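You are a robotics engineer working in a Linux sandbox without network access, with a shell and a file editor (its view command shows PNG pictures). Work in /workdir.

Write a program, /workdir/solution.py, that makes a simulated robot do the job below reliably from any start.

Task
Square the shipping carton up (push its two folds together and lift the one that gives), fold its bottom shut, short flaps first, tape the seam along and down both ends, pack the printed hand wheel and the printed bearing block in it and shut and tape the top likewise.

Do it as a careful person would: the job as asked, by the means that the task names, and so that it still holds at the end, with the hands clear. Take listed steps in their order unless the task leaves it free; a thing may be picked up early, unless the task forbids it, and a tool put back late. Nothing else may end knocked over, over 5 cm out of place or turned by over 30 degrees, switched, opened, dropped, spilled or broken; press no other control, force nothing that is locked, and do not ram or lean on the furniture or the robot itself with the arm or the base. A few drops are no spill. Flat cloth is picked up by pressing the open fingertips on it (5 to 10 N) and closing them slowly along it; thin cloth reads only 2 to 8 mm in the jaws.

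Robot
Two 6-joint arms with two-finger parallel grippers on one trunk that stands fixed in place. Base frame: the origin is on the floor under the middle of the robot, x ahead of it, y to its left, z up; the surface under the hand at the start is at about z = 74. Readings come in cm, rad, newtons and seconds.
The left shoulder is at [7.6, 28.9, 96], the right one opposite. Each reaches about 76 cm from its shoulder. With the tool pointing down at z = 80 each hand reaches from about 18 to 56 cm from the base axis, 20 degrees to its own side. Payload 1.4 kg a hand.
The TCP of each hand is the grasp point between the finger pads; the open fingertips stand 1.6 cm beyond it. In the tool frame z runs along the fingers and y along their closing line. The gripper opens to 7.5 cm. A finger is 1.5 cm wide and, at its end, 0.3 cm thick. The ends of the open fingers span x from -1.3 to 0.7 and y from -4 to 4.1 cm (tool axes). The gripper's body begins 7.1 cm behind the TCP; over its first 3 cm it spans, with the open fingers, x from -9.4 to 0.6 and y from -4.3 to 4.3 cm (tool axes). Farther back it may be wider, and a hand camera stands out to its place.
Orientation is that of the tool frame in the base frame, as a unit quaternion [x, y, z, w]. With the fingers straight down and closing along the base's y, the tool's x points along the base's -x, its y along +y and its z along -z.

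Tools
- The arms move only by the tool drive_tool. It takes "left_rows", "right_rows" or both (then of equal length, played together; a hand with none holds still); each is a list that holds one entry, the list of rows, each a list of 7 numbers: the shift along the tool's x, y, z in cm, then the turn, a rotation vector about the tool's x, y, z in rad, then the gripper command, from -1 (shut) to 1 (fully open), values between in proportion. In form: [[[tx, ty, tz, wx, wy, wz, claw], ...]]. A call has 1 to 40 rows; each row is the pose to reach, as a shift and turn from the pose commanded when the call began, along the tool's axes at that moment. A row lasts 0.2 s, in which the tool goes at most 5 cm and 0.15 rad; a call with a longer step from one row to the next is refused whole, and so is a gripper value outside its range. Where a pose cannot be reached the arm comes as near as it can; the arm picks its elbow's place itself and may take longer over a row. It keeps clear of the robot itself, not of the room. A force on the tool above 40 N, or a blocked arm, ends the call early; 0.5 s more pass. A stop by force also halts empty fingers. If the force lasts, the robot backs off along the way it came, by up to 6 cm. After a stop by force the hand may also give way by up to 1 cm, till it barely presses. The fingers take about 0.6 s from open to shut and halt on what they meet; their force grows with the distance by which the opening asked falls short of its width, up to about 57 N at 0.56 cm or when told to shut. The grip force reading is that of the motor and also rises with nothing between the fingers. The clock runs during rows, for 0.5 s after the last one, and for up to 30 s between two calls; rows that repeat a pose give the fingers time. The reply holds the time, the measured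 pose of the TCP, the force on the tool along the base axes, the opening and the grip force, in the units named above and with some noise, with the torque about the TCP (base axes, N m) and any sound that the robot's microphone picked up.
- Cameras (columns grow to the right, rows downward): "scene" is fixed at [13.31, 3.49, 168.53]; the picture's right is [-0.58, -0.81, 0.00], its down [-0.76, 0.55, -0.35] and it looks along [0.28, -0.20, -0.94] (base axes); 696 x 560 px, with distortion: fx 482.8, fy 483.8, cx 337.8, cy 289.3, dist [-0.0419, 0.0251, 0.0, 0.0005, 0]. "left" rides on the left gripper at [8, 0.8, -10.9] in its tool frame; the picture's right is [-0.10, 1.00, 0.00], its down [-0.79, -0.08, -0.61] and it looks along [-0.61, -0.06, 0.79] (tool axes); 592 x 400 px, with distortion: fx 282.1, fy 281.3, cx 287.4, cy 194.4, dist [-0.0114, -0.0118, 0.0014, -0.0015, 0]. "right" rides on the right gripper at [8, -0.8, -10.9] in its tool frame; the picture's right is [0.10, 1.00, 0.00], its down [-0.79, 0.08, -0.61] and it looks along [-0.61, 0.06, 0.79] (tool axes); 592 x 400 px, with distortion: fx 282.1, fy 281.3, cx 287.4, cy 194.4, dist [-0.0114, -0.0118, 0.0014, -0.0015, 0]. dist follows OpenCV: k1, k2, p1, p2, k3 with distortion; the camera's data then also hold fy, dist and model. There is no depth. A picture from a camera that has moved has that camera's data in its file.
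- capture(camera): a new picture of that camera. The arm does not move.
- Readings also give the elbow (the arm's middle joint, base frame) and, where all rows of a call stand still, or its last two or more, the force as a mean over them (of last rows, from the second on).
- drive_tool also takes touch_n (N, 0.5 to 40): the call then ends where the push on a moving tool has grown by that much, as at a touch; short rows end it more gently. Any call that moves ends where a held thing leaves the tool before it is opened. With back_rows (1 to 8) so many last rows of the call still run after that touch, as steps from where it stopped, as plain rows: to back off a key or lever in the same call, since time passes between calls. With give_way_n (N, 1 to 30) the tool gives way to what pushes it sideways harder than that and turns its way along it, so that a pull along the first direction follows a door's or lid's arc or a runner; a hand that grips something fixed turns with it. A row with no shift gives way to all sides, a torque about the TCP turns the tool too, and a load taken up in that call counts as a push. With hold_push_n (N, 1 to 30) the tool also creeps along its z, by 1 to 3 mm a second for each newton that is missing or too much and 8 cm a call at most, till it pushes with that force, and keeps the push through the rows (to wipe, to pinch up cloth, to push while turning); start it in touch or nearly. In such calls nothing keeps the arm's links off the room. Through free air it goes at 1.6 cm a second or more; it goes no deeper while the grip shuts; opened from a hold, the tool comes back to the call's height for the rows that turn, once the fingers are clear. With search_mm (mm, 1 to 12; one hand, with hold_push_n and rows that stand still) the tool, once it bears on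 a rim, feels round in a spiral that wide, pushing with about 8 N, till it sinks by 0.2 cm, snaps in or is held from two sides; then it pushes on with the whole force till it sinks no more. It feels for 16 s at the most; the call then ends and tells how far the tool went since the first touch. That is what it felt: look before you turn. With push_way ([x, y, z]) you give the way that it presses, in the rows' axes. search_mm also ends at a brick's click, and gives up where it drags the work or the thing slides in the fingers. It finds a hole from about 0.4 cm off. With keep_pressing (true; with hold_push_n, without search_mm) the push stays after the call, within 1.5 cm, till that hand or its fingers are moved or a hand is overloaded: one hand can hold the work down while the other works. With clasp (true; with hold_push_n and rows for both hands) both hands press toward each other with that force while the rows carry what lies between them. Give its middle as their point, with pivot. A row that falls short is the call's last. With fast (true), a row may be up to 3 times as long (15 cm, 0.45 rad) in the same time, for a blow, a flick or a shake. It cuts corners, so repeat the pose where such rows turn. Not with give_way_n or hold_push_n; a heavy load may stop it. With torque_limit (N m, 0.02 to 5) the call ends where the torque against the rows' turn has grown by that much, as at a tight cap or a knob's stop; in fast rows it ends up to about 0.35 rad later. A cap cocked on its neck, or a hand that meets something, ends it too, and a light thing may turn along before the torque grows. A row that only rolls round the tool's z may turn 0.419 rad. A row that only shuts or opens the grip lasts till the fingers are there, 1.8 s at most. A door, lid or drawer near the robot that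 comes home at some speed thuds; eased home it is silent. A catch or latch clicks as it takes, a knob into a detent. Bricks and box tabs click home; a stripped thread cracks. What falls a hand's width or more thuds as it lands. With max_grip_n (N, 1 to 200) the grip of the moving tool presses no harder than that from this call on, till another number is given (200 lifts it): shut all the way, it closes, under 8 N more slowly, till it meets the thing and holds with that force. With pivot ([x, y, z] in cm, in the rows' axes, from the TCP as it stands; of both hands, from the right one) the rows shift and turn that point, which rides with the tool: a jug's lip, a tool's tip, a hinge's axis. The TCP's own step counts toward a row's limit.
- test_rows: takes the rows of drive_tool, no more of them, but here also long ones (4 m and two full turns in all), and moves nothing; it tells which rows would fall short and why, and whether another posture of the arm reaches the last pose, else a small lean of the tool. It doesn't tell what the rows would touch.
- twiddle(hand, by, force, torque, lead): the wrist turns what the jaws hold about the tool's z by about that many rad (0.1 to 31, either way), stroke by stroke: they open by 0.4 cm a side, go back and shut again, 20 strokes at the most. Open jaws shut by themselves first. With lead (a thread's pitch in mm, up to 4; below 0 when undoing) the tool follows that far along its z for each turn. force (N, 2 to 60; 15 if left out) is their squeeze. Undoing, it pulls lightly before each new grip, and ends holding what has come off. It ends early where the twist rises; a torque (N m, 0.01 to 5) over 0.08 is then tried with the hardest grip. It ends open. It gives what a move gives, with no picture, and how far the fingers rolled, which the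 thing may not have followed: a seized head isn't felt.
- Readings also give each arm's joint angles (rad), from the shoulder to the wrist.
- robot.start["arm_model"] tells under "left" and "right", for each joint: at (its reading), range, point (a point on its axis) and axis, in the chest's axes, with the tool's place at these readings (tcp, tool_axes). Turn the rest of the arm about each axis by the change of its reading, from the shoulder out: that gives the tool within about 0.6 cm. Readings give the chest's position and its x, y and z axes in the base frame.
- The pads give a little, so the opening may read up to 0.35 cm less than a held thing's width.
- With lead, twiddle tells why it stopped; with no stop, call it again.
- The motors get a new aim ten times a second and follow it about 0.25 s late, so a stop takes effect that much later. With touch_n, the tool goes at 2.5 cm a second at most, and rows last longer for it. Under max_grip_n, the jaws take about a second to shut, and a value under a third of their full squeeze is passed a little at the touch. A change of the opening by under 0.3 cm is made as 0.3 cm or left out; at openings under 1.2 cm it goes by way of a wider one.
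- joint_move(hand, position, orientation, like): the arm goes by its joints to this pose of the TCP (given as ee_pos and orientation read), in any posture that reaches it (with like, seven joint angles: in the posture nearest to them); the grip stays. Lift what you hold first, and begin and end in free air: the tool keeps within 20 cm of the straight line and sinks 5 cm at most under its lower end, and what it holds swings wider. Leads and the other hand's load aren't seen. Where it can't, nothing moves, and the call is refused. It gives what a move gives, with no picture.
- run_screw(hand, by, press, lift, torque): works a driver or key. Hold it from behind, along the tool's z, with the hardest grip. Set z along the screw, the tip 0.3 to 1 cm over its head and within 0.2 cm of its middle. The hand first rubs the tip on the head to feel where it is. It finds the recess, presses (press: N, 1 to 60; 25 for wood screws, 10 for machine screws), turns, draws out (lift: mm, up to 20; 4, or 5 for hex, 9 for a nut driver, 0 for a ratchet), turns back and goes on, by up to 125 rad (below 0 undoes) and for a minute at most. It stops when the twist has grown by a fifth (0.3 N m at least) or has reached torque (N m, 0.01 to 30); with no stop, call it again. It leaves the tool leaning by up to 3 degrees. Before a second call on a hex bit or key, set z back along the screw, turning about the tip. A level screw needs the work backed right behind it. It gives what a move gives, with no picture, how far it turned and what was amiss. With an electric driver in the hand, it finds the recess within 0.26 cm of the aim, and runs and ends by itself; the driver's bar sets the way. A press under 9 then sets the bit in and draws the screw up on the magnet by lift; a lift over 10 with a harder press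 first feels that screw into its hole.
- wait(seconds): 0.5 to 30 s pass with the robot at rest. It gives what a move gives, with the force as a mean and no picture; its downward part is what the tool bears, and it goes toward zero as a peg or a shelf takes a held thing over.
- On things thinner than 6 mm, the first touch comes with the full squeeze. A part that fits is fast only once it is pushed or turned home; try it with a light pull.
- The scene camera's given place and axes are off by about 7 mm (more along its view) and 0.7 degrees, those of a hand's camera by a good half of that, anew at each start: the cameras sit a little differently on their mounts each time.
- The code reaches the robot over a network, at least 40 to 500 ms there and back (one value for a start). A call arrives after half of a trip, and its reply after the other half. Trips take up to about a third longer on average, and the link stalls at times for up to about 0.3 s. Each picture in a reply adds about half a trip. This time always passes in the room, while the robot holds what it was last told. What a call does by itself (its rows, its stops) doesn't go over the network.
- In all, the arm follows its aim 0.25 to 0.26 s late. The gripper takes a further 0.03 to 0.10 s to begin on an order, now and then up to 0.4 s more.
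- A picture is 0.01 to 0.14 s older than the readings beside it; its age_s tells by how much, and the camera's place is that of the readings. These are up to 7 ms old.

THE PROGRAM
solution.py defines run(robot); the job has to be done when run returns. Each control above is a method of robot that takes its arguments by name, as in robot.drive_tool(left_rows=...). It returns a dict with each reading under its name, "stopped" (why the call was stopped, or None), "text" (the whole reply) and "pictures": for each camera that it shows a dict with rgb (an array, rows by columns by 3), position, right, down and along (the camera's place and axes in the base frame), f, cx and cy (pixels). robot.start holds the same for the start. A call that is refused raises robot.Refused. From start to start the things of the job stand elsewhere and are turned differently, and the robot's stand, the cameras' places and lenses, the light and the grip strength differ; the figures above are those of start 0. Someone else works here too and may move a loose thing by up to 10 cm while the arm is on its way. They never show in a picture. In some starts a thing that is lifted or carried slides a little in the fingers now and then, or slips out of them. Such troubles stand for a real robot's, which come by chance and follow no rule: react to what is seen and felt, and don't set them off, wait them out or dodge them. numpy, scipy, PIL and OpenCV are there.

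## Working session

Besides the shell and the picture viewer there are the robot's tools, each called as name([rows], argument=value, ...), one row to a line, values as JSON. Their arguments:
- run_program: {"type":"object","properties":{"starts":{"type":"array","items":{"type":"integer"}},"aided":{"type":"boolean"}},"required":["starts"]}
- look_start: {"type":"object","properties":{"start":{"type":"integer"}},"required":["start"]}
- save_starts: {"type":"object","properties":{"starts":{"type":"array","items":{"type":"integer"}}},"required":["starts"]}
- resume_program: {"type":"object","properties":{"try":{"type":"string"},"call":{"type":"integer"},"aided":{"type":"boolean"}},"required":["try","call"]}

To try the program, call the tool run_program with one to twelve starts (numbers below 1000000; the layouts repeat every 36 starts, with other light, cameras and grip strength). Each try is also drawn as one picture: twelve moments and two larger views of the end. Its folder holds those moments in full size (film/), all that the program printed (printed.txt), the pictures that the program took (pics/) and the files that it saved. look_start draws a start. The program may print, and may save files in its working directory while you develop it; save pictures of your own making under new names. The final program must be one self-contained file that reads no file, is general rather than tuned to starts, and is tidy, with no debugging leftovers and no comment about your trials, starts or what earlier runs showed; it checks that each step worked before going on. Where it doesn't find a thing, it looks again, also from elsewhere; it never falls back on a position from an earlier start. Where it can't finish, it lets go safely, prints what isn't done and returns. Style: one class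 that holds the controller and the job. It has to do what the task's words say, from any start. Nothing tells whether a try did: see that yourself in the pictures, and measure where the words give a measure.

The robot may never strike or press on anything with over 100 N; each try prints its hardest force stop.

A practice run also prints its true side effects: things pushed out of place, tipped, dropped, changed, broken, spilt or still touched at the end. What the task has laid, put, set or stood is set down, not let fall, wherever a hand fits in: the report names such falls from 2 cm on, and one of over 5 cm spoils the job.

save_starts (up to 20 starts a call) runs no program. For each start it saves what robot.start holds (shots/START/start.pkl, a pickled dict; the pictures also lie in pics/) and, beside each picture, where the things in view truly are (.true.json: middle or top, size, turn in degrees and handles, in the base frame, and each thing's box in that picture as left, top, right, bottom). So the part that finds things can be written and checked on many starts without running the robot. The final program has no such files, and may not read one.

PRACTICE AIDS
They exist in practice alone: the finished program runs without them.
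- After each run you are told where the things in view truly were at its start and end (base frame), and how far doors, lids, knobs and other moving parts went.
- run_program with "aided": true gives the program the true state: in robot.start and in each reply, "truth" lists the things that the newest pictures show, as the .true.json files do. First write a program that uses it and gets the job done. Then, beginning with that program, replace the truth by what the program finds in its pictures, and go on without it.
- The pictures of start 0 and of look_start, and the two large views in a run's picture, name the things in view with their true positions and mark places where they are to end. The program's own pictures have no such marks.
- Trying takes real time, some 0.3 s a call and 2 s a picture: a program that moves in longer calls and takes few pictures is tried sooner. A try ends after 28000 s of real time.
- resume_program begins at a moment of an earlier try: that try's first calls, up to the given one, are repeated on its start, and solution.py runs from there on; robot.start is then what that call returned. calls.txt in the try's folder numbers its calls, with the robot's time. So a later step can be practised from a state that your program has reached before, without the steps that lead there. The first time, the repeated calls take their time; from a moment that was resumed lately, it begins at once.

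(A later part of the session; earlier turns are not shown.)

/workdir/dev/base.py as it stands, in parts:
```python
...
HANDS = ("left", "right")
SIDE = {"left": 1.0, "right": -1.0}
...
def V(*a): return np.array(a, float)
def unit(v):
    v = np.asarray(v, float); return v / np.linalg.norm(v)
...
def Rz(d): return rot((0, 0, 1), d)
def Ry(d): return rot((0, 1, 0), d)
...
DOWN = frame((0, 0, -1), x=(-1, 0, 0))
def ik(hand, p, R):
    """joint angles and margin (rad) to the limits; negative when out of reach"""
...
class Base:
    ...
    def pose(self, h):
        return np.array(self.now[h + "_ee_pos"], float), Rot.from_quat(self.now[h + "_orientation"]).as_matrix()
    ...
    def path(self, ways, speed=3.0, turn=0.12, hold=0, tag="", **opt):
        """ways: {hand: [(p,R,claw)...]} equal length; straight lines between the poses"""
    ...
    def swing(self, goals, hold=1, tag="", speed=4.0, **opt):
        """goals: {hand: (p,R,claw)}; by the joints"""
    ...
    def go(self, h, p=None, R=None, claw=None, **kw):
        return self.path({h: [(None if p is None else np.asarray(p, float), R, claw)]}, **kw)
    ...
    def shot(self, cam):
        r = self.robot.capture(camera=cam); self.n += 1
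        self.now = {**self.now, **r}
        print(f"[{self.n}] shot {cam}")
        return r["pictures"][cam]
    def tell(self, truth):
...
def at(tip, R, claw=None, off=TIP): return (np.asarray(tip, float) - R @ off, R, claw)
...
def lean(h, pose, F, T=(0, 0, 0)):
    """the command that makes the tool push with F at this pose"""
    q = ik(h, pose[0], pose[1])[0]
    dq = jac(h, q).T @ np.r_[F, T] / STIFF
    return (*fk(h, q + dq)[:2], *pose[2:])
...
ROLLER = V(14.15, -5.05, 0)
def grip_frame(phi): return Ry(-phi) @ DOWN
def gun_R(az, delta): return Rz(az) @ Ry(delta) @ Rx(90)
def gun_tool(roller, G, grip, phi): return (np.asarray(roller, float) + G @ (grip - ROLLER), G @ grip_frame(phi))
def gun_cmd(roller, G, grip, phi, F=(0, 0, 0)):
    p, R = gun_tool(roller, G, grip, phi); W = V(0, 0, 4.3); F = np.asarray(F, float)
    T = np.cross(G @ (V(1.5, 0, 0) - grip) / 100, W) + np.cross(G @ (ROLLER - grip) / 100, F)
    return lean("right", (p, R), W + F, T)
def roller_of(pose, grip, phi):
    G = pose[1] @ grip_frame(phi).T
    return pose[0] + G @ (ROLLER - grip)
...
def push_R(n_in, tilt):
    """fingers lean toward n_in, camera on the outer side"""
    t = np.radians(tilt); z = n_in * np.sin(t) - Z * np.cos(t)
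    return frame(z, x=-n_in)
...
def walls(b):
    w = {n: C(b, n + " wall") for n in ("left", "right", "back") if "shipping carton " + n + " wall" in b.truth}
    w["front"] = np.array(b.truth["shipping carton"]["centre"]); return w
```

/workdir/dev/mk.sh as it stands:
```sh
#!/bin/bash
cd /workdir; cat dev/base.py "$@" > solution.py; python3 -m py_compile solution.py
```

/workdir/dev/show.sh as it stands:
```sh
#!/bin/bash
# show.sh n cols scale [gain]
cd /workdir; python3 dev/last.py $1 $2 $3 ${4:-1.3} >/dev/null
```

```bash
cd /workdir; tail -2 runs/027_start27/calls.txt; cat > /tmp/t.py <<'EOF'
import sys; sys.path.insert(0,'/workdir/dev')
from base import *
c=V(44.05,-9.45,91.6); az=-12; e=Rz(az)@V(1,0,0)
for phi in (0,15,30,45):
  for gu in (-5.5,):
    grip=V(gu,-1.85,-.5); s=f"phi {phi} gu {gu}"
    for (u,z) in ((12,-5),(12,1),(5,1.2),(-3,1.2),(-11,1.2),(-12,-5)):
        ok=[d for d in range(-10,135,5) if ik("right",*gun_tool(c+u*e+z*Z,gun_R(az,d),grip,phi))[1]>0.02]
        s+=f" | ({u},{z}) {ok[0] if ok else None}..{ok[-1] if ok else None}"
    print(s)
for a in (-40,-60,-80,-100):
  for t in (30,45,60):
    n=Rz(a)@V(1,0,0); print(a,t,[round(ik("left",*at(c+u*e,push_R(n,t),off=V(0,0,1.6))[:2])[1],2) for u in (-8,0,4,8)])
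EOF
python3 /tmp/t.py
```

```text
76 248.0 s drive_tool
77 248.1 s capture
phi 0 gu -5.5 | (12,-5) 15..25 | (12,1) -5..25 | (5,1.2) 5..25 | (-3,1.2) 10..25 | (-11,1.2) None..None | (-12,-5) None..None
phi 15 gu -5.5 | (12,-5) 15..45 | (12,1) 5..45 | (5,1.2) 5..40 | (-3,1.2) 20..35 | (-11,1.2) 25..25 | (-12,-5) None..None
phi 30 gu -5.5 | (12,-5) 15..90 | (12,1) 5..85 | (5,1.2) 5..50 | (-3,1.2) 20..35 | (-11,1.2) 20..25 | (-12,-5) None..None
phi 45 gu -5.5 | (12,-5) 15..85 | (12,1) 5..80 | (5,1.2) 10..90 | (-3,1.2) 15..25 | (-11,1.2) None..None | (-12,-5) None..None
-40 30 [np.float64(0.85), np.float64(0.34), np.float64(0.04), np.float64(-0.28)]
-40 45 [np.float64(1.21), np.float64(1.02), np.float64(0.71), np.float64(0.4)]
-40 60 [np.float64(0.89), np.float64(1.17), np.float64(1.34), np.float64(1.02)]
-60 30 [np.float64(0.85), np.float64(0.32), np.float64(0.0), np.float64(-0.32)]
-60 45 [np.float64(1.2), np.float64(0.98), np.float64(0.65), np.float64(0.32)]
-60 60 [np.float64(0.88), np.float64(1.2), np.float64(1.22), np.float64(0.92)]
-80 30 [np.float64(0.76), np.float64(0.19), np.float64(-0.14), np.float64(-0.48)]
-80 45 [np.float64(1.11), np.float64(0.75), np.float64(0.4), np.float64(0.05)]
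-80 60 [np.float64(0.96), np.float64(0.89), np.float64(0.87), np.float64(0.57)]
-100 30 [np.float64(0.57), np.float64(-0.04), np.float64(-0.38), np.float64(-0.72)]
-100 45 [np.float64(0.89), np.float64(0.34), np.float64(-0.02), np.float64(-0.38)]
-100 60 [np.float64(0.65), np.float64(0.61), np.float64(0.34), np.float64(-0.04)]
```

```bash
cd /workdir; cat > /tmp/t.py <<'EOF'
import sys; sys.path.insert(0,'/workdir/dev')
from base import *
import itertools
def tool(roller,G,grip,phi,turn): 
    p,R=gun_tool(roller,G,grip,phi); return p,R@Rz(turn)
way=[(12,-6,88),(12,1,85),(6,1.2,70),(0,1.2,60),(-11,1.2,40),(-12,-6,38),(-12,-6,55)]
res=[]
for h in HANDS:
 for turn in (0,180):
  res=[]
  for phi in (-45,-30,-15,0,15,30,45):
    grip=V(-6,-1.85,-.5)
    for az in range(-180,180,15):
      Gs=[gun_R(az,d) for _,_,d in way]; e=Rz(az)@V(1,0,0)
      for x,y in itertools.product((42,48),(-32,-24,-16,-8,0)):
        m=9
        for zt in (91.6,84.3):
          for (u,z,d),G in zip(way,Gs):
            m=min(m,ik(h,*tool(V(x,y,zt)+u*e+z*Z,G,grip,phi,turn))[1])
            if m<-.15:break
          if m<-.15:break
        if m>-.15: res.append((round(float(m),2),phi,az,x,y))
  res.sort(reverse=True); print(h,turn,len(res)); 
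  for az in range(-180,180,15):
      r=[q for q in res if q[2]==az]
      if r: print("   ",r[:5])
EOF
time python3 /tmp/t.py
```

```text
left 0 0
left 180 92
    [(-0.03, 0, -165, 42, 0), (-0.05, -15, -165, 42, -16), (-0.14, -15, -165, 42, -8)]
    [(0.49, 0, -150, 42, -8), (0.42, 0, -150, 42, 0), (0.36, 0, -150, 42, -16), (0.34, -15, -150, 42, -24), (0.17, -15, -150, 48, -16)]
    [(0.65, 15, -135, 42, -8), (0.61, 0, -135, 48, -8), (0.61, 0, -135, 48, -16), (0.53, 0, -135, 42, -16), (0.5, 15, -135, 42, 0)]
    [(0.7, 15, -120, 48, 0), (0.68, 15, -120, 42, 0), (0.6, 15, -120, 42, -8), (0.52, 30, -120, 42, 0), (0.41, 15, -120, 48, -8)]
    [(0.54, 15, -105, 48, 0), (0.5, 15, -105, 42, 0), (0.19, 30, -105, 42, 0), (0.19, 0, -105, 48, -8), (0.18, 0, -105, 48, 0)]
    [(0.18, 15, -90, 42, 0), (0.07, 15, -90, 48, 0), (-0.02, 0, -90, 48, 0), (-0.07, 0, -90, 48, -8), (-0.13, 0, -90, 42, -8)]
right 0 0
right 180 164
    [(0.03, 0, -150, 42, -32)]
    [(0.08, 0, -135, 48, -32), (0.05, 0, -135, 42, -24), (0.0, 0, -135, 42, -32)]
    [(0.23, 0, -120, 48, -32), (0.2, 0, -120, 48, -24), (0.18, 15, -120, 42, -32), (0.05, 0, -120, 42, -32), (0.03, 0, -120, 42, -16)]
    [(0.37, 0, -105, 48, -32), (0.36, 15, -105, 48, -32), (0.28, 15, -105, 42, -32), (0.27, 0, -105, 48, -24), (0.25, 0, -105, 48, -16)]
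    [(0.51, 15, -90, 48, -32), (0.42, 0, -90, 48, -24), (0.41, 15, -90, 48, -24), (0.4, 30, -90, 48, -32), (0.4, 15, -90, 42, -32)]
    [(0.56, 15, -75, 48, -24), (0.54, 15, -75, 48, -32), (0.52, 30, -75, 48, -32), (0.48, 15, -75, 48, -16), (0.44, 30, -75, 48, -24)]
    [(0.66, 15, -60, 48, -16), (0.6, 15, -60, 48, -8), (0.55, 30, -60, 48, -24), (0.51, 15, -60, 42, -16), (0.51, 0, -60, 48, 0)]
    [(0.76, 15, -45, 48, 0), (0.63, 15, -45, 42, -8), (0.62, 15, -45, 42, 0), (0.61, 15, -45, 48, -8), (0.5, 30, -45, 42, -16)]
    [(0.56, 15, -30, 42, 0), (0.42, 15, -30, 48, 0), (0.38, 30, -30, 42, -8), (0.37, 15, -30, 48, -8), (0.34, 15, -30, 42, -8)]
    [(0.29, 15, -15, 42, 0), (-0.01, 15, -15, 42, -8), (-0.05, 15, -15, 48, -8), (-0.06, 30, -15, 42, -8), (-0.07, 15, -15, 48, 0)]
    [(-0.12, 15, 0, 42, 0)]
real	0m1.756s
user	0m1.864s
sys	0m0.062s
```

```bash
cd /workdir; python3 - <<'EOF'
s=open('dev/base.py').read()
s=s.replace("def grip_frame(phi): return Ry(-phi) @ DOWN","TURN = [180]\ndef grip_frame(phi): return Ry(-phi) @ DOWN @ Rz(TURN[0])")
open('dev/base.py','w').write(s)
EOF
cat > /tmp/t.py <<'EOF'
import sys; sys.path.insert(0,'/workdir/dev')
from base import *
for c,az in ((V(44.05,-9.45,91.6),-12),(V(43,-6,91.6),-25),(V(43,-6,84.3),-25)):
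 e=Rz(az)@V(1,0,0)
 for phi in (0,10,20,30):
  for gu in (-6,):
    grip=V(gu,-1.85,-.5); s=f"phi {phi} gu {gu}"
    for (u,z) in ((12,-5),(12,1),(5,1.2),(-3,1.2),(-11,1.2),(-12,-5)):
        ok=[d for d in range(-10,135,5) if ik("right",*gun_tool(c+u*e+z*Z,gun_R(az,d),grip,phi))[1]>0.04]
        s+=f" | ({u},{z}) {ok[0] if ok else None}..{ok[-1] if ok else None}"
    print(s)
EOF
python3 /tmp/t.py
```

```text
phi 0 gu -6 | (12,-5) 20..110 | (12,1) 5..105 | (5,1.2) 10..130 | (-3,1.2) 20..130 | (-11,1.2) 25..130 | (-12,-5) 45..130
phi 10 gu -6 | (12,-5) 15..95 | (12,1) 5..90 | (5,1.2) 15..105 | (-3,1.2) 20..130 | (-11,1.2) 20..130 | (-12,-5) 35..130
phi 20 gu -6 | (12,-5) 15..90 | (12,1) 5..80 | (5,1.2) 15..95 | (-3,1.2) 15..110 | (-11,1.2) 15..130 | (-12,-5) 25..130
phi 30 gu -6 | (12,-5) 15..85 | (12,1) 5..75 | (5,1.2) 10..85 | (-3,1.2) 15..100 | (-11,1.2) 5..115 | (-12,-5) 10..130
phi 0 gu -6 | (12,-5) 20..130 | (12,1) 5..130 | (5,1.2) 5..130 | (-3,1.2) 5..130 | (-11,1.2) 5..130 | (-12,-5) 20..130
phi 10 gu -6 | (12,-5) 15..120 | (12,1) 5..110 | (5,1.2) 5..130 | (-3,1.2) 5..130 | (-11,1.2) 5..130 | (-12,-5) 15..130
phi 20 gu -6 | (12,-5) 15..105 | (12,1) 5..95 | (5,1.2) 5..115 | (-3,1.2) 5..130 | (-11,1.2) 0..130 | (-12,-5) 10..130
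phi 30 gu -6 | (12,-5) 10..95 | (12,1) 5..85 | (5,1.2) 5..100 | (-3,1.2) 0..120 | (-11,1.2) 0..130 | (-12,-5) 5..130
phi 0 gu -6 | (12,-5) 40..130 | (12,1) 25..130 | (5,1.2) 25..130 | (-3,1.2) 25..130 | (-11,1.2) 25..130 | (-12,-5) 45..130
phi 10 gu -6 | (12,-5) 30..125 | (12,1) 20..120 | (5,1.2) 20..130 | (-3,1.2) 20..130 | (-11,1.2) 15..130 | (-12,-5) 30..130
phi 20 gu -6 | (12,-5) 25..110 | (12,1) 15..105 | (5,1.2) 15..125 | (-3,1.2) 15..130 | (-11,1.2) 10..130 | (-12,-5) 20..130
phi 30 gu -6 | (12,-5) 20..100 | (12,1) 15..95 | (5,1.2) 15..110 | (-3,1.2) 10..130 | (-11,1.2) 5..130 | (-12,-5) 10..130
```

```bash
cd /workdir; cat >> dev/base.py <<'EOF'
def seam(b):
    w = walls(b); c = (w["left"] + w["right"]) / 2; e = unit((w["left"] - w["right"]) * V(1, 1, 0))
    if e[0] < 0: e = -e
    return c + 5.15 * Z, e, np.degrees(np.arctan2(e[1], e[0]))
def press_pose(h, tip, az, pitch, F=0, claw=-.3):
    off = V(0.6, 0, 1.6); pose = at(tip, push_R(Rz(az) @ V(1, 0, 0), 90 - pitch), claw, off)
    return lean(h, pose, -F * Z, np.cross(pose[1] @ off / 100, -F * Z))
EOF
cat > dev/e12.py <<'EOF'
def run(robot):
    b = Base(robot); b.shot("scene"); b.tell(b.now["truth"])
    c,e,az=seam(b); n=np.cross(e,Z); print(c,az)
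    b.path({h:[(b.aim[h][0]+V(0,SIDE[h]*3,3),None,None),(b.aim[h][0]+V(-3,SIDE[h]*(3 if h=="left" else 12),4),None,None)] for h in HANDS})
    # gun
    cg, G0 = V(46.6,-44.1,76.9), Rz(10); phi=10; grip=V(-6.5,-1.85,-0.5)
    R = G0 @ DOWN; p = cg + G0 @ grip
    b.swing({"right": (p + Z*9, R, 0.4)})
    b.go("right", p, speed=1.5, hold=1); b.go("right", claw=-1, hold=4, max_grip_n=200)
    b.path({"right":[(p+3*Z,R,-1),(p+3*Z,Rz(50)@R,-1),(p+.2*Z,Rz(50)@R,-1)]},speed=1.5,hold=1)
    b.go("right", claw=.4, hold=3)
    b.go("right", p+9*Z)
    G1=Rz(60); R1=G1@grip_frame(phi)
    b.swing({"right":(p-9*R1[:,2],R1)}); b.shot("scene"); b.tell(b.now["truth"])
    t=b.truth["red tape gun"]; G1=Rz(t["yaw"]); R1=G1@grip_frame(phi); p=t["centre"]+G1@grip
    b.go("right",p,R1,speed=1.5,hold=2); b.go("right", claw=-1, hold=4)
    b.go("right",p+V(0,0,12),speed=1.5,hold=2)
    # left holds
    s=c-3*e; a=az-80
    b.swing({"left":press_pose("left",s+3.2*n+7*Z,a,20)})
    b.path({"left":[press_pose("left",s+3.2*n+3*Z,a,20,4),press_pose("left",s+3.0*n+.2*Z,a,20,8),press_pose("left",s+1.2*n,a,20,12)]},speed=1,hold=2)
    b.shot("scene")
    b.swing({"right":gun_cmd(c+16*e+5*Z-12*(-n),gun_R(az,60),grip,phi)},speed=2.5)
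    b.path({"right":[gun_cmd(c+15*e+4*Z,gun_R(az,85),grip,phi),gun_cmd(c+15*e-5.5*Z,gun_R(az,90),grip,phi)]},speed=2,hold=2)
    b.shot("scene"); b.shot("left"); print(roller_of(b.pose("right"),grip,phi), c+15*e-5.5*Z)
EOF
dev/mk.sh dev/e12.py
```

```text
(no output)
```

resume_program(try="runs/027_start27", call=77, aided=true)

```text
start 27: the program ran to its end; ended at 293 s after 20 calls; force stops 0; side effects: post carton back bottom is still touched; tape gun is still touched; post carton front bottom is still touched; picture: runs/028_start27/film.png
truly, at the start (base frame, cm): shipping carton middle [43.2, -5.5, 74.2], turned -90.0 degrees; printed hand wheel middle [33.0, 9.2, 75.5], turned 38.0 degrees; shipping carton inside top [39.0, -5.5, 81.8], turned -90.0 degrees; printed bearing block middle [57.3, 16.7, 75.7], turned 49.0 degrees; shipping carton back bottom flap middle [34.6, -20.5, 75.1], turned to 0.0 degrees (shut 90.0, open 0.0); shipping carton front bottom flap middle [34.6, -5.5, 74.2], turned to 0.0 degrees (shut 90.0, open 0.0); shipping carton left bottom flap middle [35.0, -2.5, 74.8], turned to 0.0 degrees (shut 90.0, open 0.0); shipping carton back wall middle [43.2, -20.5, 75.1], turned to 178.0 degrees (shut 90.0, open 0.0); shipping carton left wall middle [43.2, -2.5, 74.8], turned to 2.0 degrees (shut 90.0, open 0.0); shipping carton back top flap middle [51.8, -20.5, 75.1], turned to 0.0 degrees (shut 90.0, open 0.0); shipping carton front top flap middle [51.8, -5.5, 74.2], turned to 0.0 degrees (shut 90.0, open 0.0); shipping carton left top flap middle [51.4, -2.5, 74.8], turned to 0.0 degrees (shut 90.0, open 0.0); red tape gun middle [46.6, -44.1, 76.9], turned 10.0 degrees
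truly, at the end (base frame, cm): shipping carton middle [46.6, 0.2, 86.3], turned 167.0 degrees; printed hand wheel middle [33.0, 9.2, 75.5], turned 38.0 degrees; printed bearing block middle [57.3, 16.7, 75.7], turned 49.0 degrees; shipping carton back bottom flap middle [43.4, -10.9, 91.2], turned to 89.6 degrees (shut 90.0, open 0.0); shipping carton right bottom flap middle [37.8, -5.7, 90.8], turned to 89.7 degrees (shut 90.0, open 0.0); shipping carton back wall middle [42.5, -14.6, 86.4], turned to 92.2 degrees (shut 90.0, open 0.0); shipping carton front bottom flap middle [45.8, -3.3, 92.3], turned to 72.9 degrees (shut 90.0, open 0.0); red tape gun middle [63.8, -13.6, 100.1], turned 126.0 degrees; shipping carton right wall middle [34.2, -4.8, 86.4], turned to 87.8 degrees (shut 90.0, open 0.0); shipping carton left bottom flap middle [51.3, -8.6, 90.8], turned to 89.7 degrees (shut 90.0, open 0.0); shipping carton back top flap middle [42.5, -14.9, 77.8], turned to -3.6 degrees (shut 90.0, open 0.0); shipping carton right top flap middle [34.2, -4.8, 78.1], turned to 0.0 degrees (shut 90.0, open 0.0); carton leaflet middle [76.6, -15.0, 87.3], turned -90.0 degrees
truly, parts that move: shipping carton back bottom flap turns from 90 (shut) to 0 (open) degrees: 0 at the start, 0 to 90.3 on the way, 89.6 at the end; shipping carton front bottom flap turns from 90 (shut) to 0 (open) degrees: 0 at the start, -2.1 to 90.3 on the way, 72.9 at the end; shipping carton left bottom flap turns from 90 (shut) to 0 (open) degrees: 0 at the start, 0 to 160.6 on the way, 89.7 at the end; shipping carton back wall turns from 90 (shut) to 0 (open) degrees: 178 at the start, 92.2 to 178 on the way, 92.2 at the end; shipping carton left wall turns from 90 (shut) to 0 (open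) degrees: 2 at the start, 2 to 87.8 on the way, 87.8 at the end; shipping carton back top flap turns from 90 (shut) to 0 (open) degrees: 0 at the start, -3.6 to 1.4 on the way, -3.6 at the end; shipping carton front top flap turns from 90 (shut) to 0 (open) degrees: 0 at the start, -0.3 to 8.7 on the way, 8.7 at the end; shipping carton left top flap turns from 90 (shut) to 0 (open) degrees: 0 at the start, 0 to 0 on the way, -0 at the end
f_b=53 r_b=89 b_b=53 l_b=89 red tape gun@[43.2, -40.3, 76.9] y59.0 t0
[9]  t=269.5 
    r p=[ 39.77 -48.22  85.24] e=[ 0.03  0.18 -0.02] er=[ 0.2 -0.1  0.3] F=[-0.5  0.4 -0.4] w=5.29 g=0.1
      truth: C@[46.0, -2.0, 86.4] y168.0 t90 rW=87 lW=87 f_b=53 r_b=89 b_b=53 l_b=89 red tape gun@[43.2, -40.3, 76.9] y59.0 t0
[10] shot scene
      truth: C@[46.0, -2.0, 86.4] y168.0 t90 rW=87 lW=87 bW=93 f_b=53 r_b=89 b_b=53 l_b=89 f_t=-0 r_t=0 l_t=-0 red tape gun@[43.2, -40.3, 76.9] y59.0 t0
[11]  t=272.0 
    r p=[ 41.49 -46.69  76.44] e=[0.05 0.13 0.04] er=[ 0.1 -0.2  0.3] F=[ 0.4 -0.9  1.6] w=5.29 g=0.1
      truth: C@[46.0, -2.0, 86.4] y168.0 t90 rW=87 lW=87 bW=93 f_b=53 r_b=89 b_b=53 l_b=89 f_t=-0 r_t=0 b_t=1 red tape gun@[43.2, -40.3, 76.9] y59.0 t0
[12]  t=274.1 
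    r p=[ 41.5  -46.73  76.42] e=[0.06 0.09 0.02] er=[ 0.  -0.3  0.3] F=[-1.1 -0.2  2.2] w=2.18 g=58.4
      truth: C@[46.0, -2.0, 86.4] y168.0 t90 rW=87 lW=87 bW=93 f_b=53 r_b=89 b_b=53 l_b=89 f_t=-0 r_t=0 b_t=1 red tape gun@[43.2, -40.3, 76.9] y59.0 t0
[13]  t=276.7 
    r p=[ 41.17 -47.42  88.  ] e=[-0.27 -0.6  -0.4 ] er=[-1.9  0.8  0.2] F=[ 0.5  0.  -4.9] w=2.18 g=57.9
      truth: C@[46.0, -2.0, 86.4] y168.0 t90 rW=87 lW=87 bW=93 f_b=53 r_b=89 b_b=53 l_b=89 f_t=-0 r_t=0 l_t=-0 red tape gun@[42.9, -41.0, 88.0] y59.0 t3
[14]  t=278.5 
    l p=[ 40.32 -10.83  99.81] e=[-0.17 -0.18  0.15] er=[-0.2 -0.2 -0.5] F=[ 1.5 -2.4  0.8] w=2.6 g=0.1
      truth: C@[46.0, -2.0, 86.4] y168.0 t90 bW=93 rW=87 lW=87 b_b=53 r_b=89 f_b=53 l_b=89 b_t=1 r_t=0 f_t=-0 red tape gun@[42.9, -41.0, 88.0] y59.0 t3
[15]  t=282.3 
    l p=[40.54 -8.36 92.22] e=[ 0.81 -1.67  3.22] er=[-6.7 -4.6 -2.6] F=[ 0.5 -3.6  9.5] w=2.58 g=0.0
      truth: C@[46.6, 0.2, 86.3] y167.0 t90 bW=92 rW=88 lW=88 b_b=89 r_b=90 f_b=73 l_b=90 b_t=-4 r_t=0 f_t=8 l_t=-0 red tape gun@[42.9, -41.0, 88.0] y59.0 t3
[16] shot scene
[17]  t=289.1 
    r p=[ 49.96 -22.62 116.44] e=[-0.19 -0.43 -1.04] er=[-0.6  4.5 -1.7] F=[-2.1  0.6 -5.9] w=2.18 g=58.0
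      truth: C@[46.6, 0.2, 86.3] y167.0 t90 bW=92 rW=88 lW=88 b_b=89 r_b=90 f_b=73 l_b=90 b_t=-4 r_t=0 f_t=9 l_t=-0 red tape gun@[54.5, -24.0, 111.6] y-8.0 t92
[18]  t=292.4 
    r p=[ 62.02 -12.87 106.88] e=[ 0.   -0.3  -1.01] er=[-0.6  2.9 -1.5] F=[ 4.3 -0.7 -3.4] w=2.18 g=57.9
      truth: C@[46.6, 0.2, 86.3] y167.0 t90 bW=92 rW=88 lW=88 b_b=90 r_b=90 f_b=73 l_b=90 b_t=-4 r_t=0 f_t=9 l_t=-0 red tape gun@[63.8, -13.6, 100.1] y126.0 t92
[19] shot scene
[20] shot left
[ 59.02 -12.52  86.2 ] [ 58.71 -12.61  86.05]
```

```bash
cd /workdir; dev/show.sh 3 3 1.2; tail -8 runs/028_start27/calls.txt
```

```text
90 276.7 s drive_tool
91 278.5 s drive_tool
92 282.3 s drive_tool
93 282.4 s capture
94 289.1 s drive_tool
95 292.4 s drive_tool
96 292.5 s capture
97 292.6 s capture
```

View /tmp/a.png

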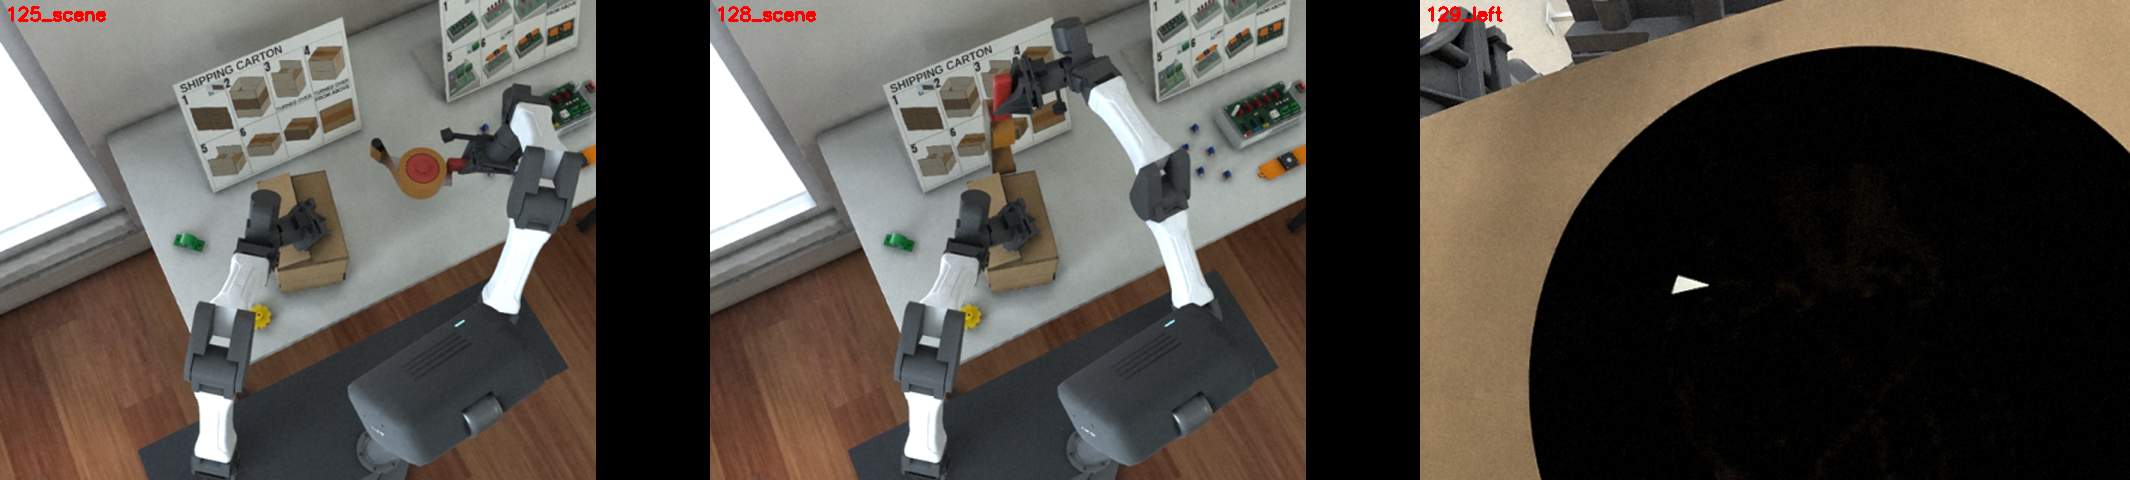

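```bash
cd /workdir; cat > dev/e13.py <<'EOF'
def run(robot):
    b = Base(robot); b.shot("scene"); b.tell(b.now["truth"])
    c,e,az=seam(b); n=np.cross(e,Z); print(c,az)
    phi=10; grip=V(-6.5,-1.85,-0.5)
    G1=Rz(59); b.aim["right"]=(V(41.44,-46.82,88.4),G1@grip_frame(phi))
    s=c-3*e; a=az-35
    b.swing({"left":press_pose("left",s+7*Z,a,45,claw=1)})
    b.path({"left":[press_pose("left",s+4*Z,a,45,0,1),press_pose("left",s+2*Z,a,45,8,1),press_pose("left",s,a,45,16,1)]},speed=1,hold=2)
    b.shot("scene")
    b.swing({"right":gun_cmd(c+16*e+5*Z+12*n,gun_R(az,60),grip,phi)},speed=2.5)
    b.path({"right":[gun_cmd(c+15*e+4*Z,gun_R(az,85),grip,phi),gun_cmd(c+15*e-5.5*Z,gun_R(az,90),grip,phi)]},speed=2,hold=2)
    def g(u,z,d,F=(0,0),**kw):
        b.path({"right":[gun_cmd(c+u*e+z*Z,gun_R(az,d),grip,phi,F[0]*e+F[1]*Z)]},**{"hold":2,"speed":.7,**kw}); r=roller_of(b.pose("right"),grip,phi)-c; print("   roller",V(r@e,r@n,r[2]))
    g(12.1,-5.5,90,(-4,0)); b.shot("scene")
    g(12.1,-3,90,(-4,0))
    g(12.1,0,90,(-4,1)); b.shot("scene")
    g(11.7,.85,88,(-3,-3))
    g(10.8,1.2,88,(-1,-5))
    g(7,1.2,88,(-1,-6)); b.shot("scene"); b.shot("left")
    g(3,1.2,88,(-1,-6)); b.shot("scene"); b.shot("left")
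EOF
dev/mk.sh dev/e13.py
```

```text
(no output)
```

resume_program(try="runs/028_start27", call=90, aided=true)

```text
start 27: the program ran to its end; ended at 305 s after 19 calls; force stops 0; side effects: post carton back bottom is still touched; post carton front bottom is still touched; picture: runs/029_start27/film.png
truly, at the start (base frame, cm): shipping carton middle [43.2, -5.5, 74.2], turned -90.0 degrees; printed hand wheel middle [33.0, 9.2, 75.5], turned 38.0 degrees; shipping carton inside top [39.0, -5.5, 81.8], turned -90.0 degrees; printed bearing block middle [57.3, 16.7, 75.7], turned 49.0 degrees; shipping carton back bottom flap middle [34.6, -20.5, 75.1], turned to 0.0 degrees (shut 90.0, open 0.0); shipping carton front bottom flap middle [34.6, -5.5, 74.2], turned to 0.0 degrees (shut 90.0, open 0.0); shipping carton left bottom flap middle [35.0, -2.5, 74.8], turned to 0.0 degrees (shut 90.0, open 0.0); shipping carton back wall middle [43.2, -20.5, 75.1], turned to 178.0 degrees (shut 90.0, open 0.0); shipping carton left wall middle [43.2, -2.5, 74.8], turned to 2.0 degrees (shut 90.0, open 0.0); shipping carton back top flap middle [51.8, -20.5, 75.1], turned to 0.0 degrees (shut 90.0, open 0.0); shipping carton front top flap middle [51.8, -5.5, 74.2], turned to 0.0 degrees (shut 90.0, open 0.0); shipping carton left top flap middle [51.4, -2.5, 74.8], turned to 0.0 degrees (shut 90.0, open 0.0); red tape gun middle [46.6, -44.1, 76.9], turned 10.0 degrees
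truly, at the end (base frame, cm): shipping carton middle [46.0, -2.0, 86.4], turned 168.0 degrees; printed bearing block middle [57.3, 16.7, 75.7], turned 49.0 degrees; shipping carton right bottom flap middle [37.3, -8.2, 90.8], turned to 90.0 degrees (shut 90.0, open 0.0); shipping carton back bottom flap middle [42.9, -13.2, 91.2], turned to 90.3 degrees (shut 90.0, open 0.0); shipping carton front bottom flap middle [45.2, -5.7, 91.7], turned to 82.6 degrees (shut 90.0, open 0.0); shipping carton right wall middle [33.6, -7.2, 86.4], turned to 87.4 degrees (shut 90.0, open 0.0); shipping carton back wall middle [42.1, -16.9, 86.4], turned to 92.6 degrees (shut 90.0, open 0.0); shipping carton left bottom flap middle [50.8, -10.8, 90.8], turned to 90.0 degrees (shut 90.0, open 0.0); shipping carton right top flap middle [33.6, -7.2, 78.2], turned to 0.0 degrees (shut 90.0, open 0.0); shipping carton front top flap middle [46.0, -2.0, 77.8], turned to -0.4 degrees (shut 90.0, open 0.0); red tape gun middle [42.8, -42.4, 76.9], turned 60.0 degrees; carton leaflet middle [76.6, -15.0, 87.3], turned -90.0 degrees
truly, parts that move: shipping carton back bottom flap turns from 90 (shut) to 0 (open) degrees: 0 at the start, 0 to 90.3 on the way, 90.3 at the end; shipping carton front bottom flap turns from 90 (shut) to 0 (open) degrees: 0 at the start, 0 to 82.6 on the way, 82.6 at the end; shipping carton left bottom flap turns from 90 (shut) to 0 (open) degrees: 0 at the start, 0 to 90 on the way, 90 at the end; shipping carton back wall turns from 90 (shut) to 0 (open) degrees: 178 at the start, 92.6 to 178 on the way, 92.6 at the end; shipping carton left wall turns from 90 (shut) to 0 (open) degrees: 2 at the start, 2 to 87.4 on the way, 87.4 at the end; shipping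 carton back top flap turns from 90 (shut) to 0 (open) degrees: 0 at the start, 0 to 0 on the way, 0 at the end; shipping carton front top flap turns from 90 (shut) to 0 (open) degrees: 0 at the start, -0.4 to 0 on the way, -0.4 at the end; shipping carton left top flap turns from 90 (shut) to 0 (open) degrees: 0 at the start, 0 to 0 on the way, 0 at the end
90 f_b=82 l_b=90 r_t=0 f_t=-0 red tape gun@[42.8, -42.4, 76.9] y60.0 t0
[6]  t=291.3 
    r p=[ 61.91 -12.52 103.26] e=[-0.11  0.05 -4.63] er=[-0.   0.1 -0.2] F=[-3.  -0.5  0.3] w=0.0 g=44.2
      truth: C@[46.0, -2.0, 86.4] y168.0 t90 rW=87 bW=93 lW=87 r_b=90 b_b=90 f_b=82 l_b=90 r_t=0 f_t=-0 red tape gun@[42.8, -42.4, 76.9] y60.0 t0
[7]  t=293.9 
    r p=[ 56.8  -11.43 102.41] e=[ 0.06  0.03 -4.82] er=[-0.1 -0.  -0.1] F=[ 3.1 -0.7  0.4] w=0.0 g=44.4
      truth: C@[46.0, -2.0, 86.4] y168.0 t90 rW=87 bW=93 lW=87 r_b=90 b_b=90 f_b=82 l_b=90 r_t=0 f_t=-0 red tape gun@[42.8, -42.4, 76.9] y60.0 t0
   roller [ 6.57 -0.59 -9.07]
[8] shot scene
[9]  t=295.8 
    r p=[ 56.65 -11.49 105.01] e=[-0.08 -0.03 -4.74] er=[ 0.1  0.  -0.1] F=[-0.9  0.2 -1. ] w=0.0 g=44.8
      truth: C@[46.0, -2.0, 86.4] y168.0 t90 rW=87 bW=93 lW=87 r_b=90 b_b=90 f_b=82 l_b=90 r_t=0 f_t=-0 red tape gun@[42.8, -42.4, 76.9] y60.0 t0
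   roller [ 6.43 -0.54 -6.47]
[10]  t=297.7 
    r p=[ 56.55 -11.4  108.34] e=[-0.09  0.02 -4.64] er=[-0.3 -0.  -0.2] F=[-2.3  0.9 -1.6] w=0.0 g=44.3
      truth: C@[46.0, -2.0, 86.4] y168.0 t90 rW=87 bW=93 lW=87 r_b=90 b_b=90 f_b=82 l_b=90 r_t=0 f_t=-0 red tape gun@[42.8, -42.4, 76.9] y60.0 t0
   roller [ 6.45 -0.58 -3.18]
[11] shot scene
[12]  t=299.0 
    r p=[ 56.37 -11.46 108.32] e=[-0.02  0.03 -4.81] er=[-0.   0.4  0.2] F=[ 3.1 -0.1  1.5] w=0.0 g=44.5
      truth: C@[46.0, -2.0, 86.4] y168.0 t90 rW=87 bW=93 lW=87 r_b=90 b_b=90 f_b=83 l_b=90 r_t=0 f_t=-0 red tape gun@[42.8, -42.4, 76.9] y60.0 t0
   roller [ 7.52 -0.2  -3.53]
[13]  t=300.2 
    r p=[ 56.67 -11.61 108.64] e=[-0.17  0.06 -4.71] er=[-0.1  0.7  0.3] F=[ 2.2 -0.9 -0.1] w=0.0 g=43.9
      truth: C@[46.0, -2.0, 86.4] y168.0 t90 rW=87 bW=93 lW=87 r_b=90 b_b=90 f_b=83 l_b=90 r_t=0 f_t=-0 red tape gun@[42.8, -42.4, 76.9] y60.0 t0
   roller [ 9.64  0.08 -3.56]
[14]  t=302.4 
    r p=[ 53.   -10.88 108.45] e=[-0.14  0.05 -4.67] er=[ 0.3 -0.   0.2] F=[ 2.8 -0.2  0.5] w=0.0 g=44.0
      truth: C@[46.0, -2.0, 86.4] y168.0 t90 rW=87 bW=93 lW=87 r_b=90 b_b=90 f_b=83 l_b=90 r_t=0 f_t=-0 red tape gun@[42.8, -42.4, 76.9] y60.0 t0
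   roller [ 6.01  0.09 -3.77]
[15] shot scene
[16] shot left
[17]  t=304.8 
    r p=[ 49.13 -10.09 108.35] e=[-0.07  0.01 -4.76] er=[ 0.2 -0.   0.2] F=[ 3.5 -0.2  0.8] w=0.0 g=44.3
      truth: C@[46.0, -2.0, 86.4] y168.0 t90 rW=87 bW=93 lW=87 r_b=90 b_b=90 f_b=83 l_b=90 r_t=0 f_t=-0 red tape gun@[42.8, -42.4, 76.9] y60.0 t0
   roller [ 2.06  0.18 -3.87]
[18] shot scene
[19] shot left
```

```bash
cd /workdir; dev/show.sh 6 3 1.2; cut -c1-200 runs/029_start27/printed.txt
```

```text
[1] shot scene
      truth: C@[46.0, -2.0, 86.4] y168.0 t90 rW=87 lW=87 bW=93 f_b=53 r_b=89 b_b=53 l_b=89 f_t=-0 r_t=0 red tape gun@[42.8, -42.4, 76.9] y60.0 t0
[44.05 -9.45 91.55] -12.150911040914204
[2]  t=277.6 
    l p=[ 40.58  -8.38 100.07] e=[-0.06 -0.08 -0.04] er=[ 0.2  0.1 -0.3] F=[-1.2  0.7 -1.2] w=7.5 g=0.1
      truth: C@[46.0, -2.0, 86.4] y168.0 t90 rW=87 bW=93 lW=87 b_b=53 f_b=53 r_b=89 l_b=89 r_t=0 f_t=-0 red tape gun@[42.8, -42.4, 76.9] y60.0 t0
[3]  t=281.2 
    l p=[39.46 -7.36 92.32] e=[ 2.27 -2.86  3.1 ] er=[-8.2 -6.3 -0.3] F=[-2.7  0.9 17.1] w=7.48 g=0.1
      truth: C@[46.0, -2.0, 86.4] y168.0 t90 rW=87 bW=93 lW=87 r_b=90 b_b=90 f_b=82 l_b=90 r_t=0 f_t=-0 red tape gun@[42.8, -42.4, 76.9] y60.0 t0
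[4] shot scene
[5]  t=287.9 
    r p=[ 50.21 -22.28 112.78] e=[ 0.06 -0.09 -4.7 ] er=[-0.   0.3 -0.4] F=[-2.9  2.7 -2.8] w=0.0 g=44.1
      truth: C@[46.0, -2.0, 86.4] y168.0 t90 rW=87 bW=93 lW=87 r_b=90 b_b=90 f_b=82 l_b=90 r_t=0 f_t=-0 red tape gun@[42.8, -42.4, 76.9] y60.0 t0
[6]  t=291.3 
    r p=[ 61.91 -12.52 103.26] e=[-0.11  0.05 -4.63] er=[-0.   0.1 -0.2] F=[-3.  -0.5  0.3] w=0.0 g=44.2
      truth: C@[46.0, -2.0, 86.4] y168.0 t90 rW=87 bW=93 lW=87 r_b=90 b_b=90 f_b=82 l_b=90 r_t=0 f_t=-0 red tape gun@[42.8, -42.4, 76.9] y60.0 t0
[7]  t=293.9 
    r p=[ 56.8  -11.43 102.41] e=[ 0.06  0.03 -4.82] er=[-0.1 -0.  -0.1] F=[ 3.1 -0.7  0.4] w=0.0 g=44.4
      truth: C@[46.0, -2.0, 86.4] y168.0 t90 rW=87 bW=93 lW=87 r_b=90 b_b=90 f_b=82 l_b=90 r_t=0 f_t=-0 red tape gun@[42.8, -42.4, 76.9] y60.0 t0
   roller [ 6.57 -0.59 -9.07]
[8] shot scene
[9]  t=295.8 
    r p=[ 56.65 -11.49 105.01] e=[-0.08 -0.03 -4.74] er=[ 0.1  0.  -0.1] F=[-0.9  0.2 -1. ] w=0.0 g=44.8
      truth: C@[46.0, -2.0, 86.4] y168.0 t90 rW=87 bW=93 lW=87 r_b=90 b_b=90 f_b=82 l_b=90 r_t=0 f_t=-0 red tape gun@[42.8, -42.4, 76.9] y60.0 t0
   roller [ 6.43 -0.54 -6.47]
[10]  t=297.7 
    r p=[ 56.55 -11.4  108.34] e=[-0.09  0.02 -4.64] er=[-0.3 -0.  -0.2] F=[-2.3  0.9 -1.6] w=0.0 g=44.3
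      truth: C@[46.0, -2.0, 86.4] y168.0 t90 rW=87 bW=93 lW=87 r_b=90 b_b=90 f_b=82 l_b=90 r_t=0 f_t=-0 red tape gun@[42.8, -42.4, 76.9] y60.0 t0
   roller [ 6.45 -0.58 -3.18]
[11] shot scene
[12]  t=299.0 
    r p=[ 56.37 -11.46 108.32] e=[-0.02  0.03 -4.81] er=[-0.   0.4  0.2] F=[ 3.1 -0.1  1.5] w=0.0 g=44.5
      truth: C@[46.0, -2.0, 86.4] y168.0 t90 rW=87 bW=93 lW=87 r_b=90 b_b=90 f_b=83 l_b=90 r_t=0 f_t=-0 red tape gun@[42.8, -42.4, 76.9] y60.0 t0
   roller [ 7.52 -0.2  -3.53]
[13]  t=300.2 
    r p=[ 56.67 -11.61 108.64] e=[-0.17  0.06 -4.71] er=[-0.1  0.7  0.3] F=[ 2.2 -0.9 -0.1] w=0.0 g=43.9
      truth: C@[46.0, -2.0, 86.4] y168.0 t90 rW=87 bW=93 lW=87 r_b=90 b_b=90 f_b=83 l_b=90 r_t=0 f_t=-0 red tape gun@[42.8, -42.4, 76.9] y60.0 t0
   roller [ 9.64  0.08 -3.56]
[14]  t=302.4 
    r p=[ 53.   -10.88 108.45] e=[-0.14  0.05 -4.67] er=[ 0.3 -0.   0.2] F=[ 2.8 -0.2  0.5] w=0.0 g=44.0
      truth: C@[46.0, -2.0, 86.4] y168.0 t90 rW=87 bW=93 lW=87 r_b=90 b_b=90 f_b=83 l_b=90 r_t=0 f_t=-0 red tape gun@[42.8, -42.4, 76.9] y60.0 t0
   roller [ 6.01  0.09 -3.77]
[15] shot scene
[16] shot left
[17]  t=304.8 
    r p=[ 49.13 -10.09 108.35] e=[-0.07  0.01 -4.76] er=[ 0.2 -0.   0.2] F=[ 3.5 -0.2  0.8] w=0.0 g=44.3
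      truth: C@[46.0, -2.0, 86.4] y168.0 t90 rW=87 bW=93 lW=87 r_b=90 b_b=90 f_b=83 l_b=90 r_t=0 f_t=-0 red tape gun@[42.8, -42.4, 76.9] y60.0 t0
   roller [ 2.06  0.18 -3.87]
[18] shot scene
[19] shot left
```

View /tmp/a.png

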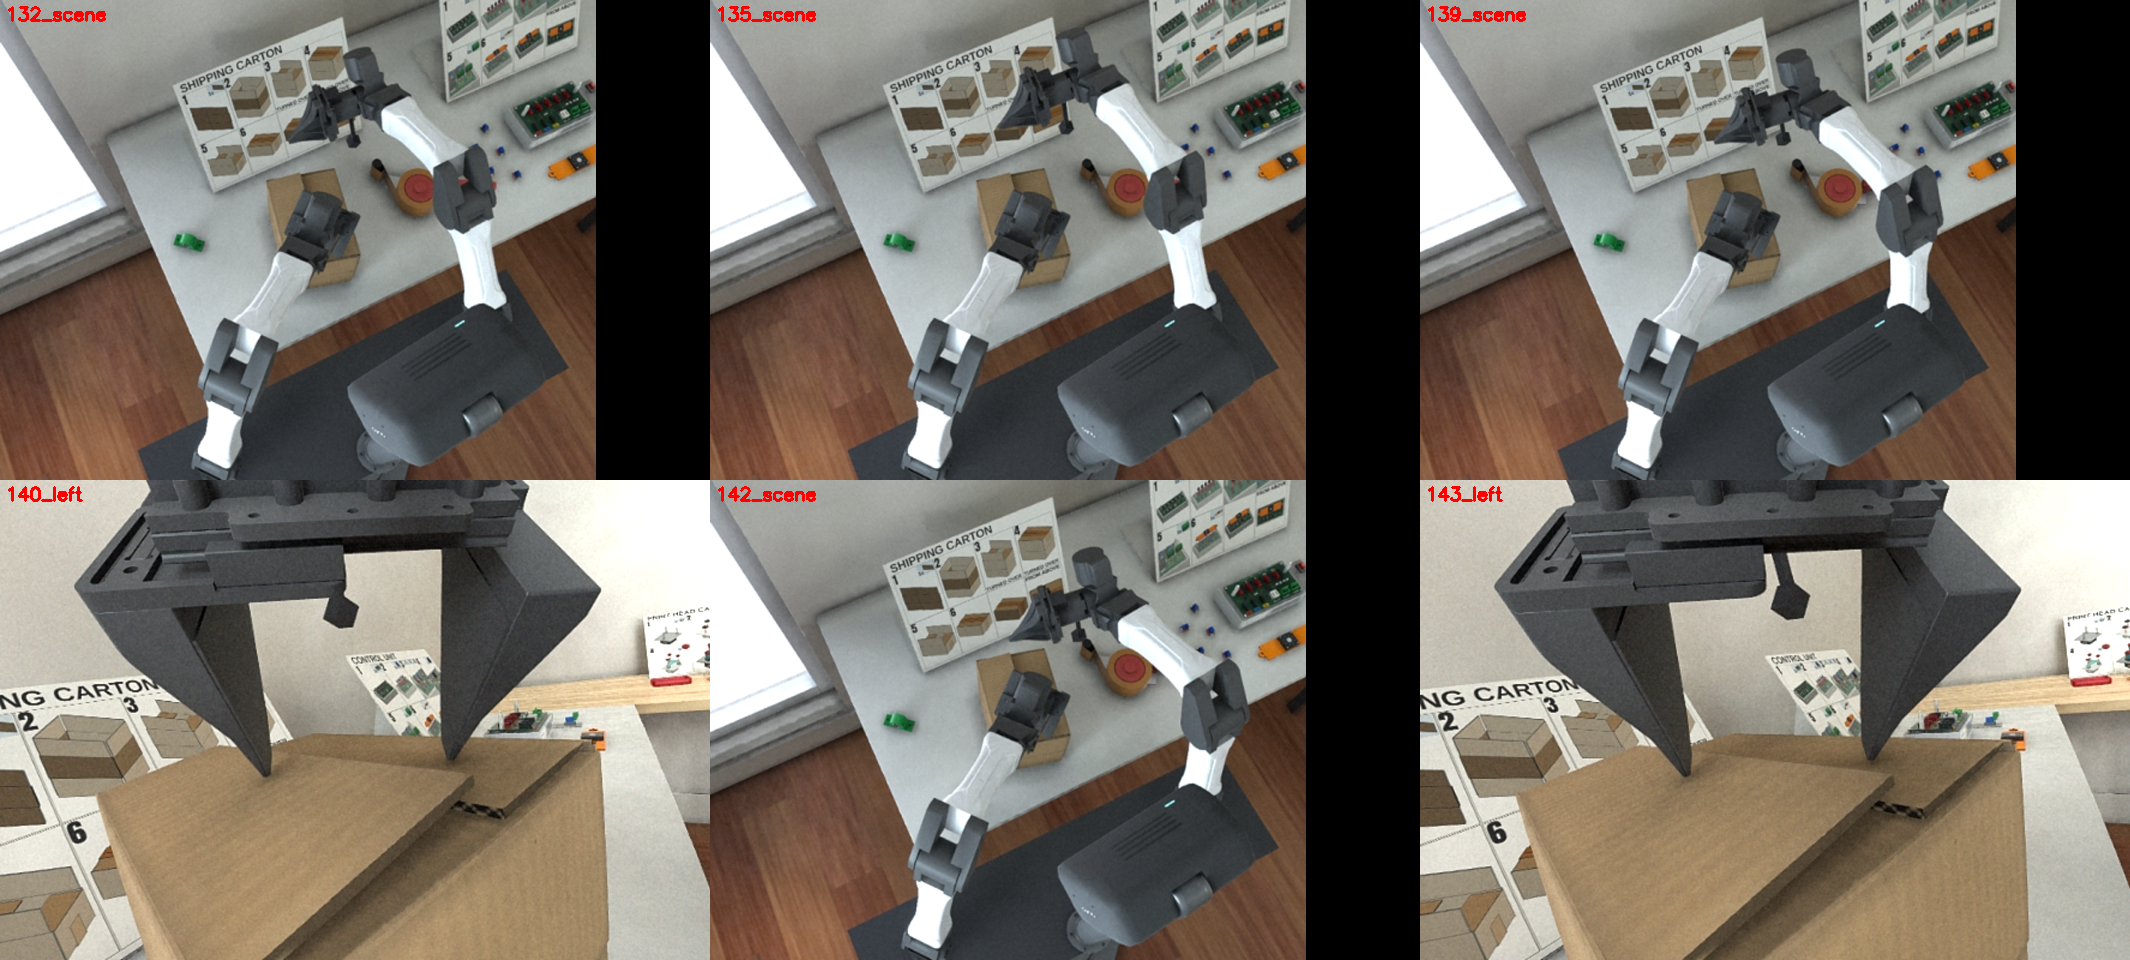

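```bash
cd /workdir; sed -n 78,93p runs/028_start27/calls.txt; echo; sed -n 78,93p runs/029_start27/calls.txt; ls runs/029_start27/film
```

```text
78 248.2 s capture
79 250.1 s drive_tool
80 253.3 s drive_tool
81 255.3 s drive_tool
82 257.2 s drive_tool
83 260.4 s drive_tool
84 262.9 s drive_tool
85 264.1 s drive_tool
86 269.5 s drive_tool
87 269.6 s capture
88 272.0 s drive_tool
89 274.1 s drive_tool
90 276.7 s drive_tool
91 278.5 s drive_tool
92 282.3 s drive_tool
93 282.4 s capture

78 248.2 s capture
79 250.1 s drive_tool
80 253.3 s drive_tool
81 255.3 s drive_tool
82 257.2 s drive_tool
83 260.4 s drive_tool
84 262.0 s drive_tool
85 263.2 s drive_tool
86 268.6 s drive_tool
87 268.7 s capture
88 271.1 s drive_tool
89 273.2 s drive_tool
90 274.9 s drive_tool
91 274.9 s capture
92 277.6 s drive_tool
93 281.2 s drive_tool
00_248s.png
01_262s.png
02_262s.png
03_275s.png
04_281s.png
05_294s.png
06_294s.png
07_298s.png
08_302s.png
09_305s.png
10_305s.png
11_305s.png
```

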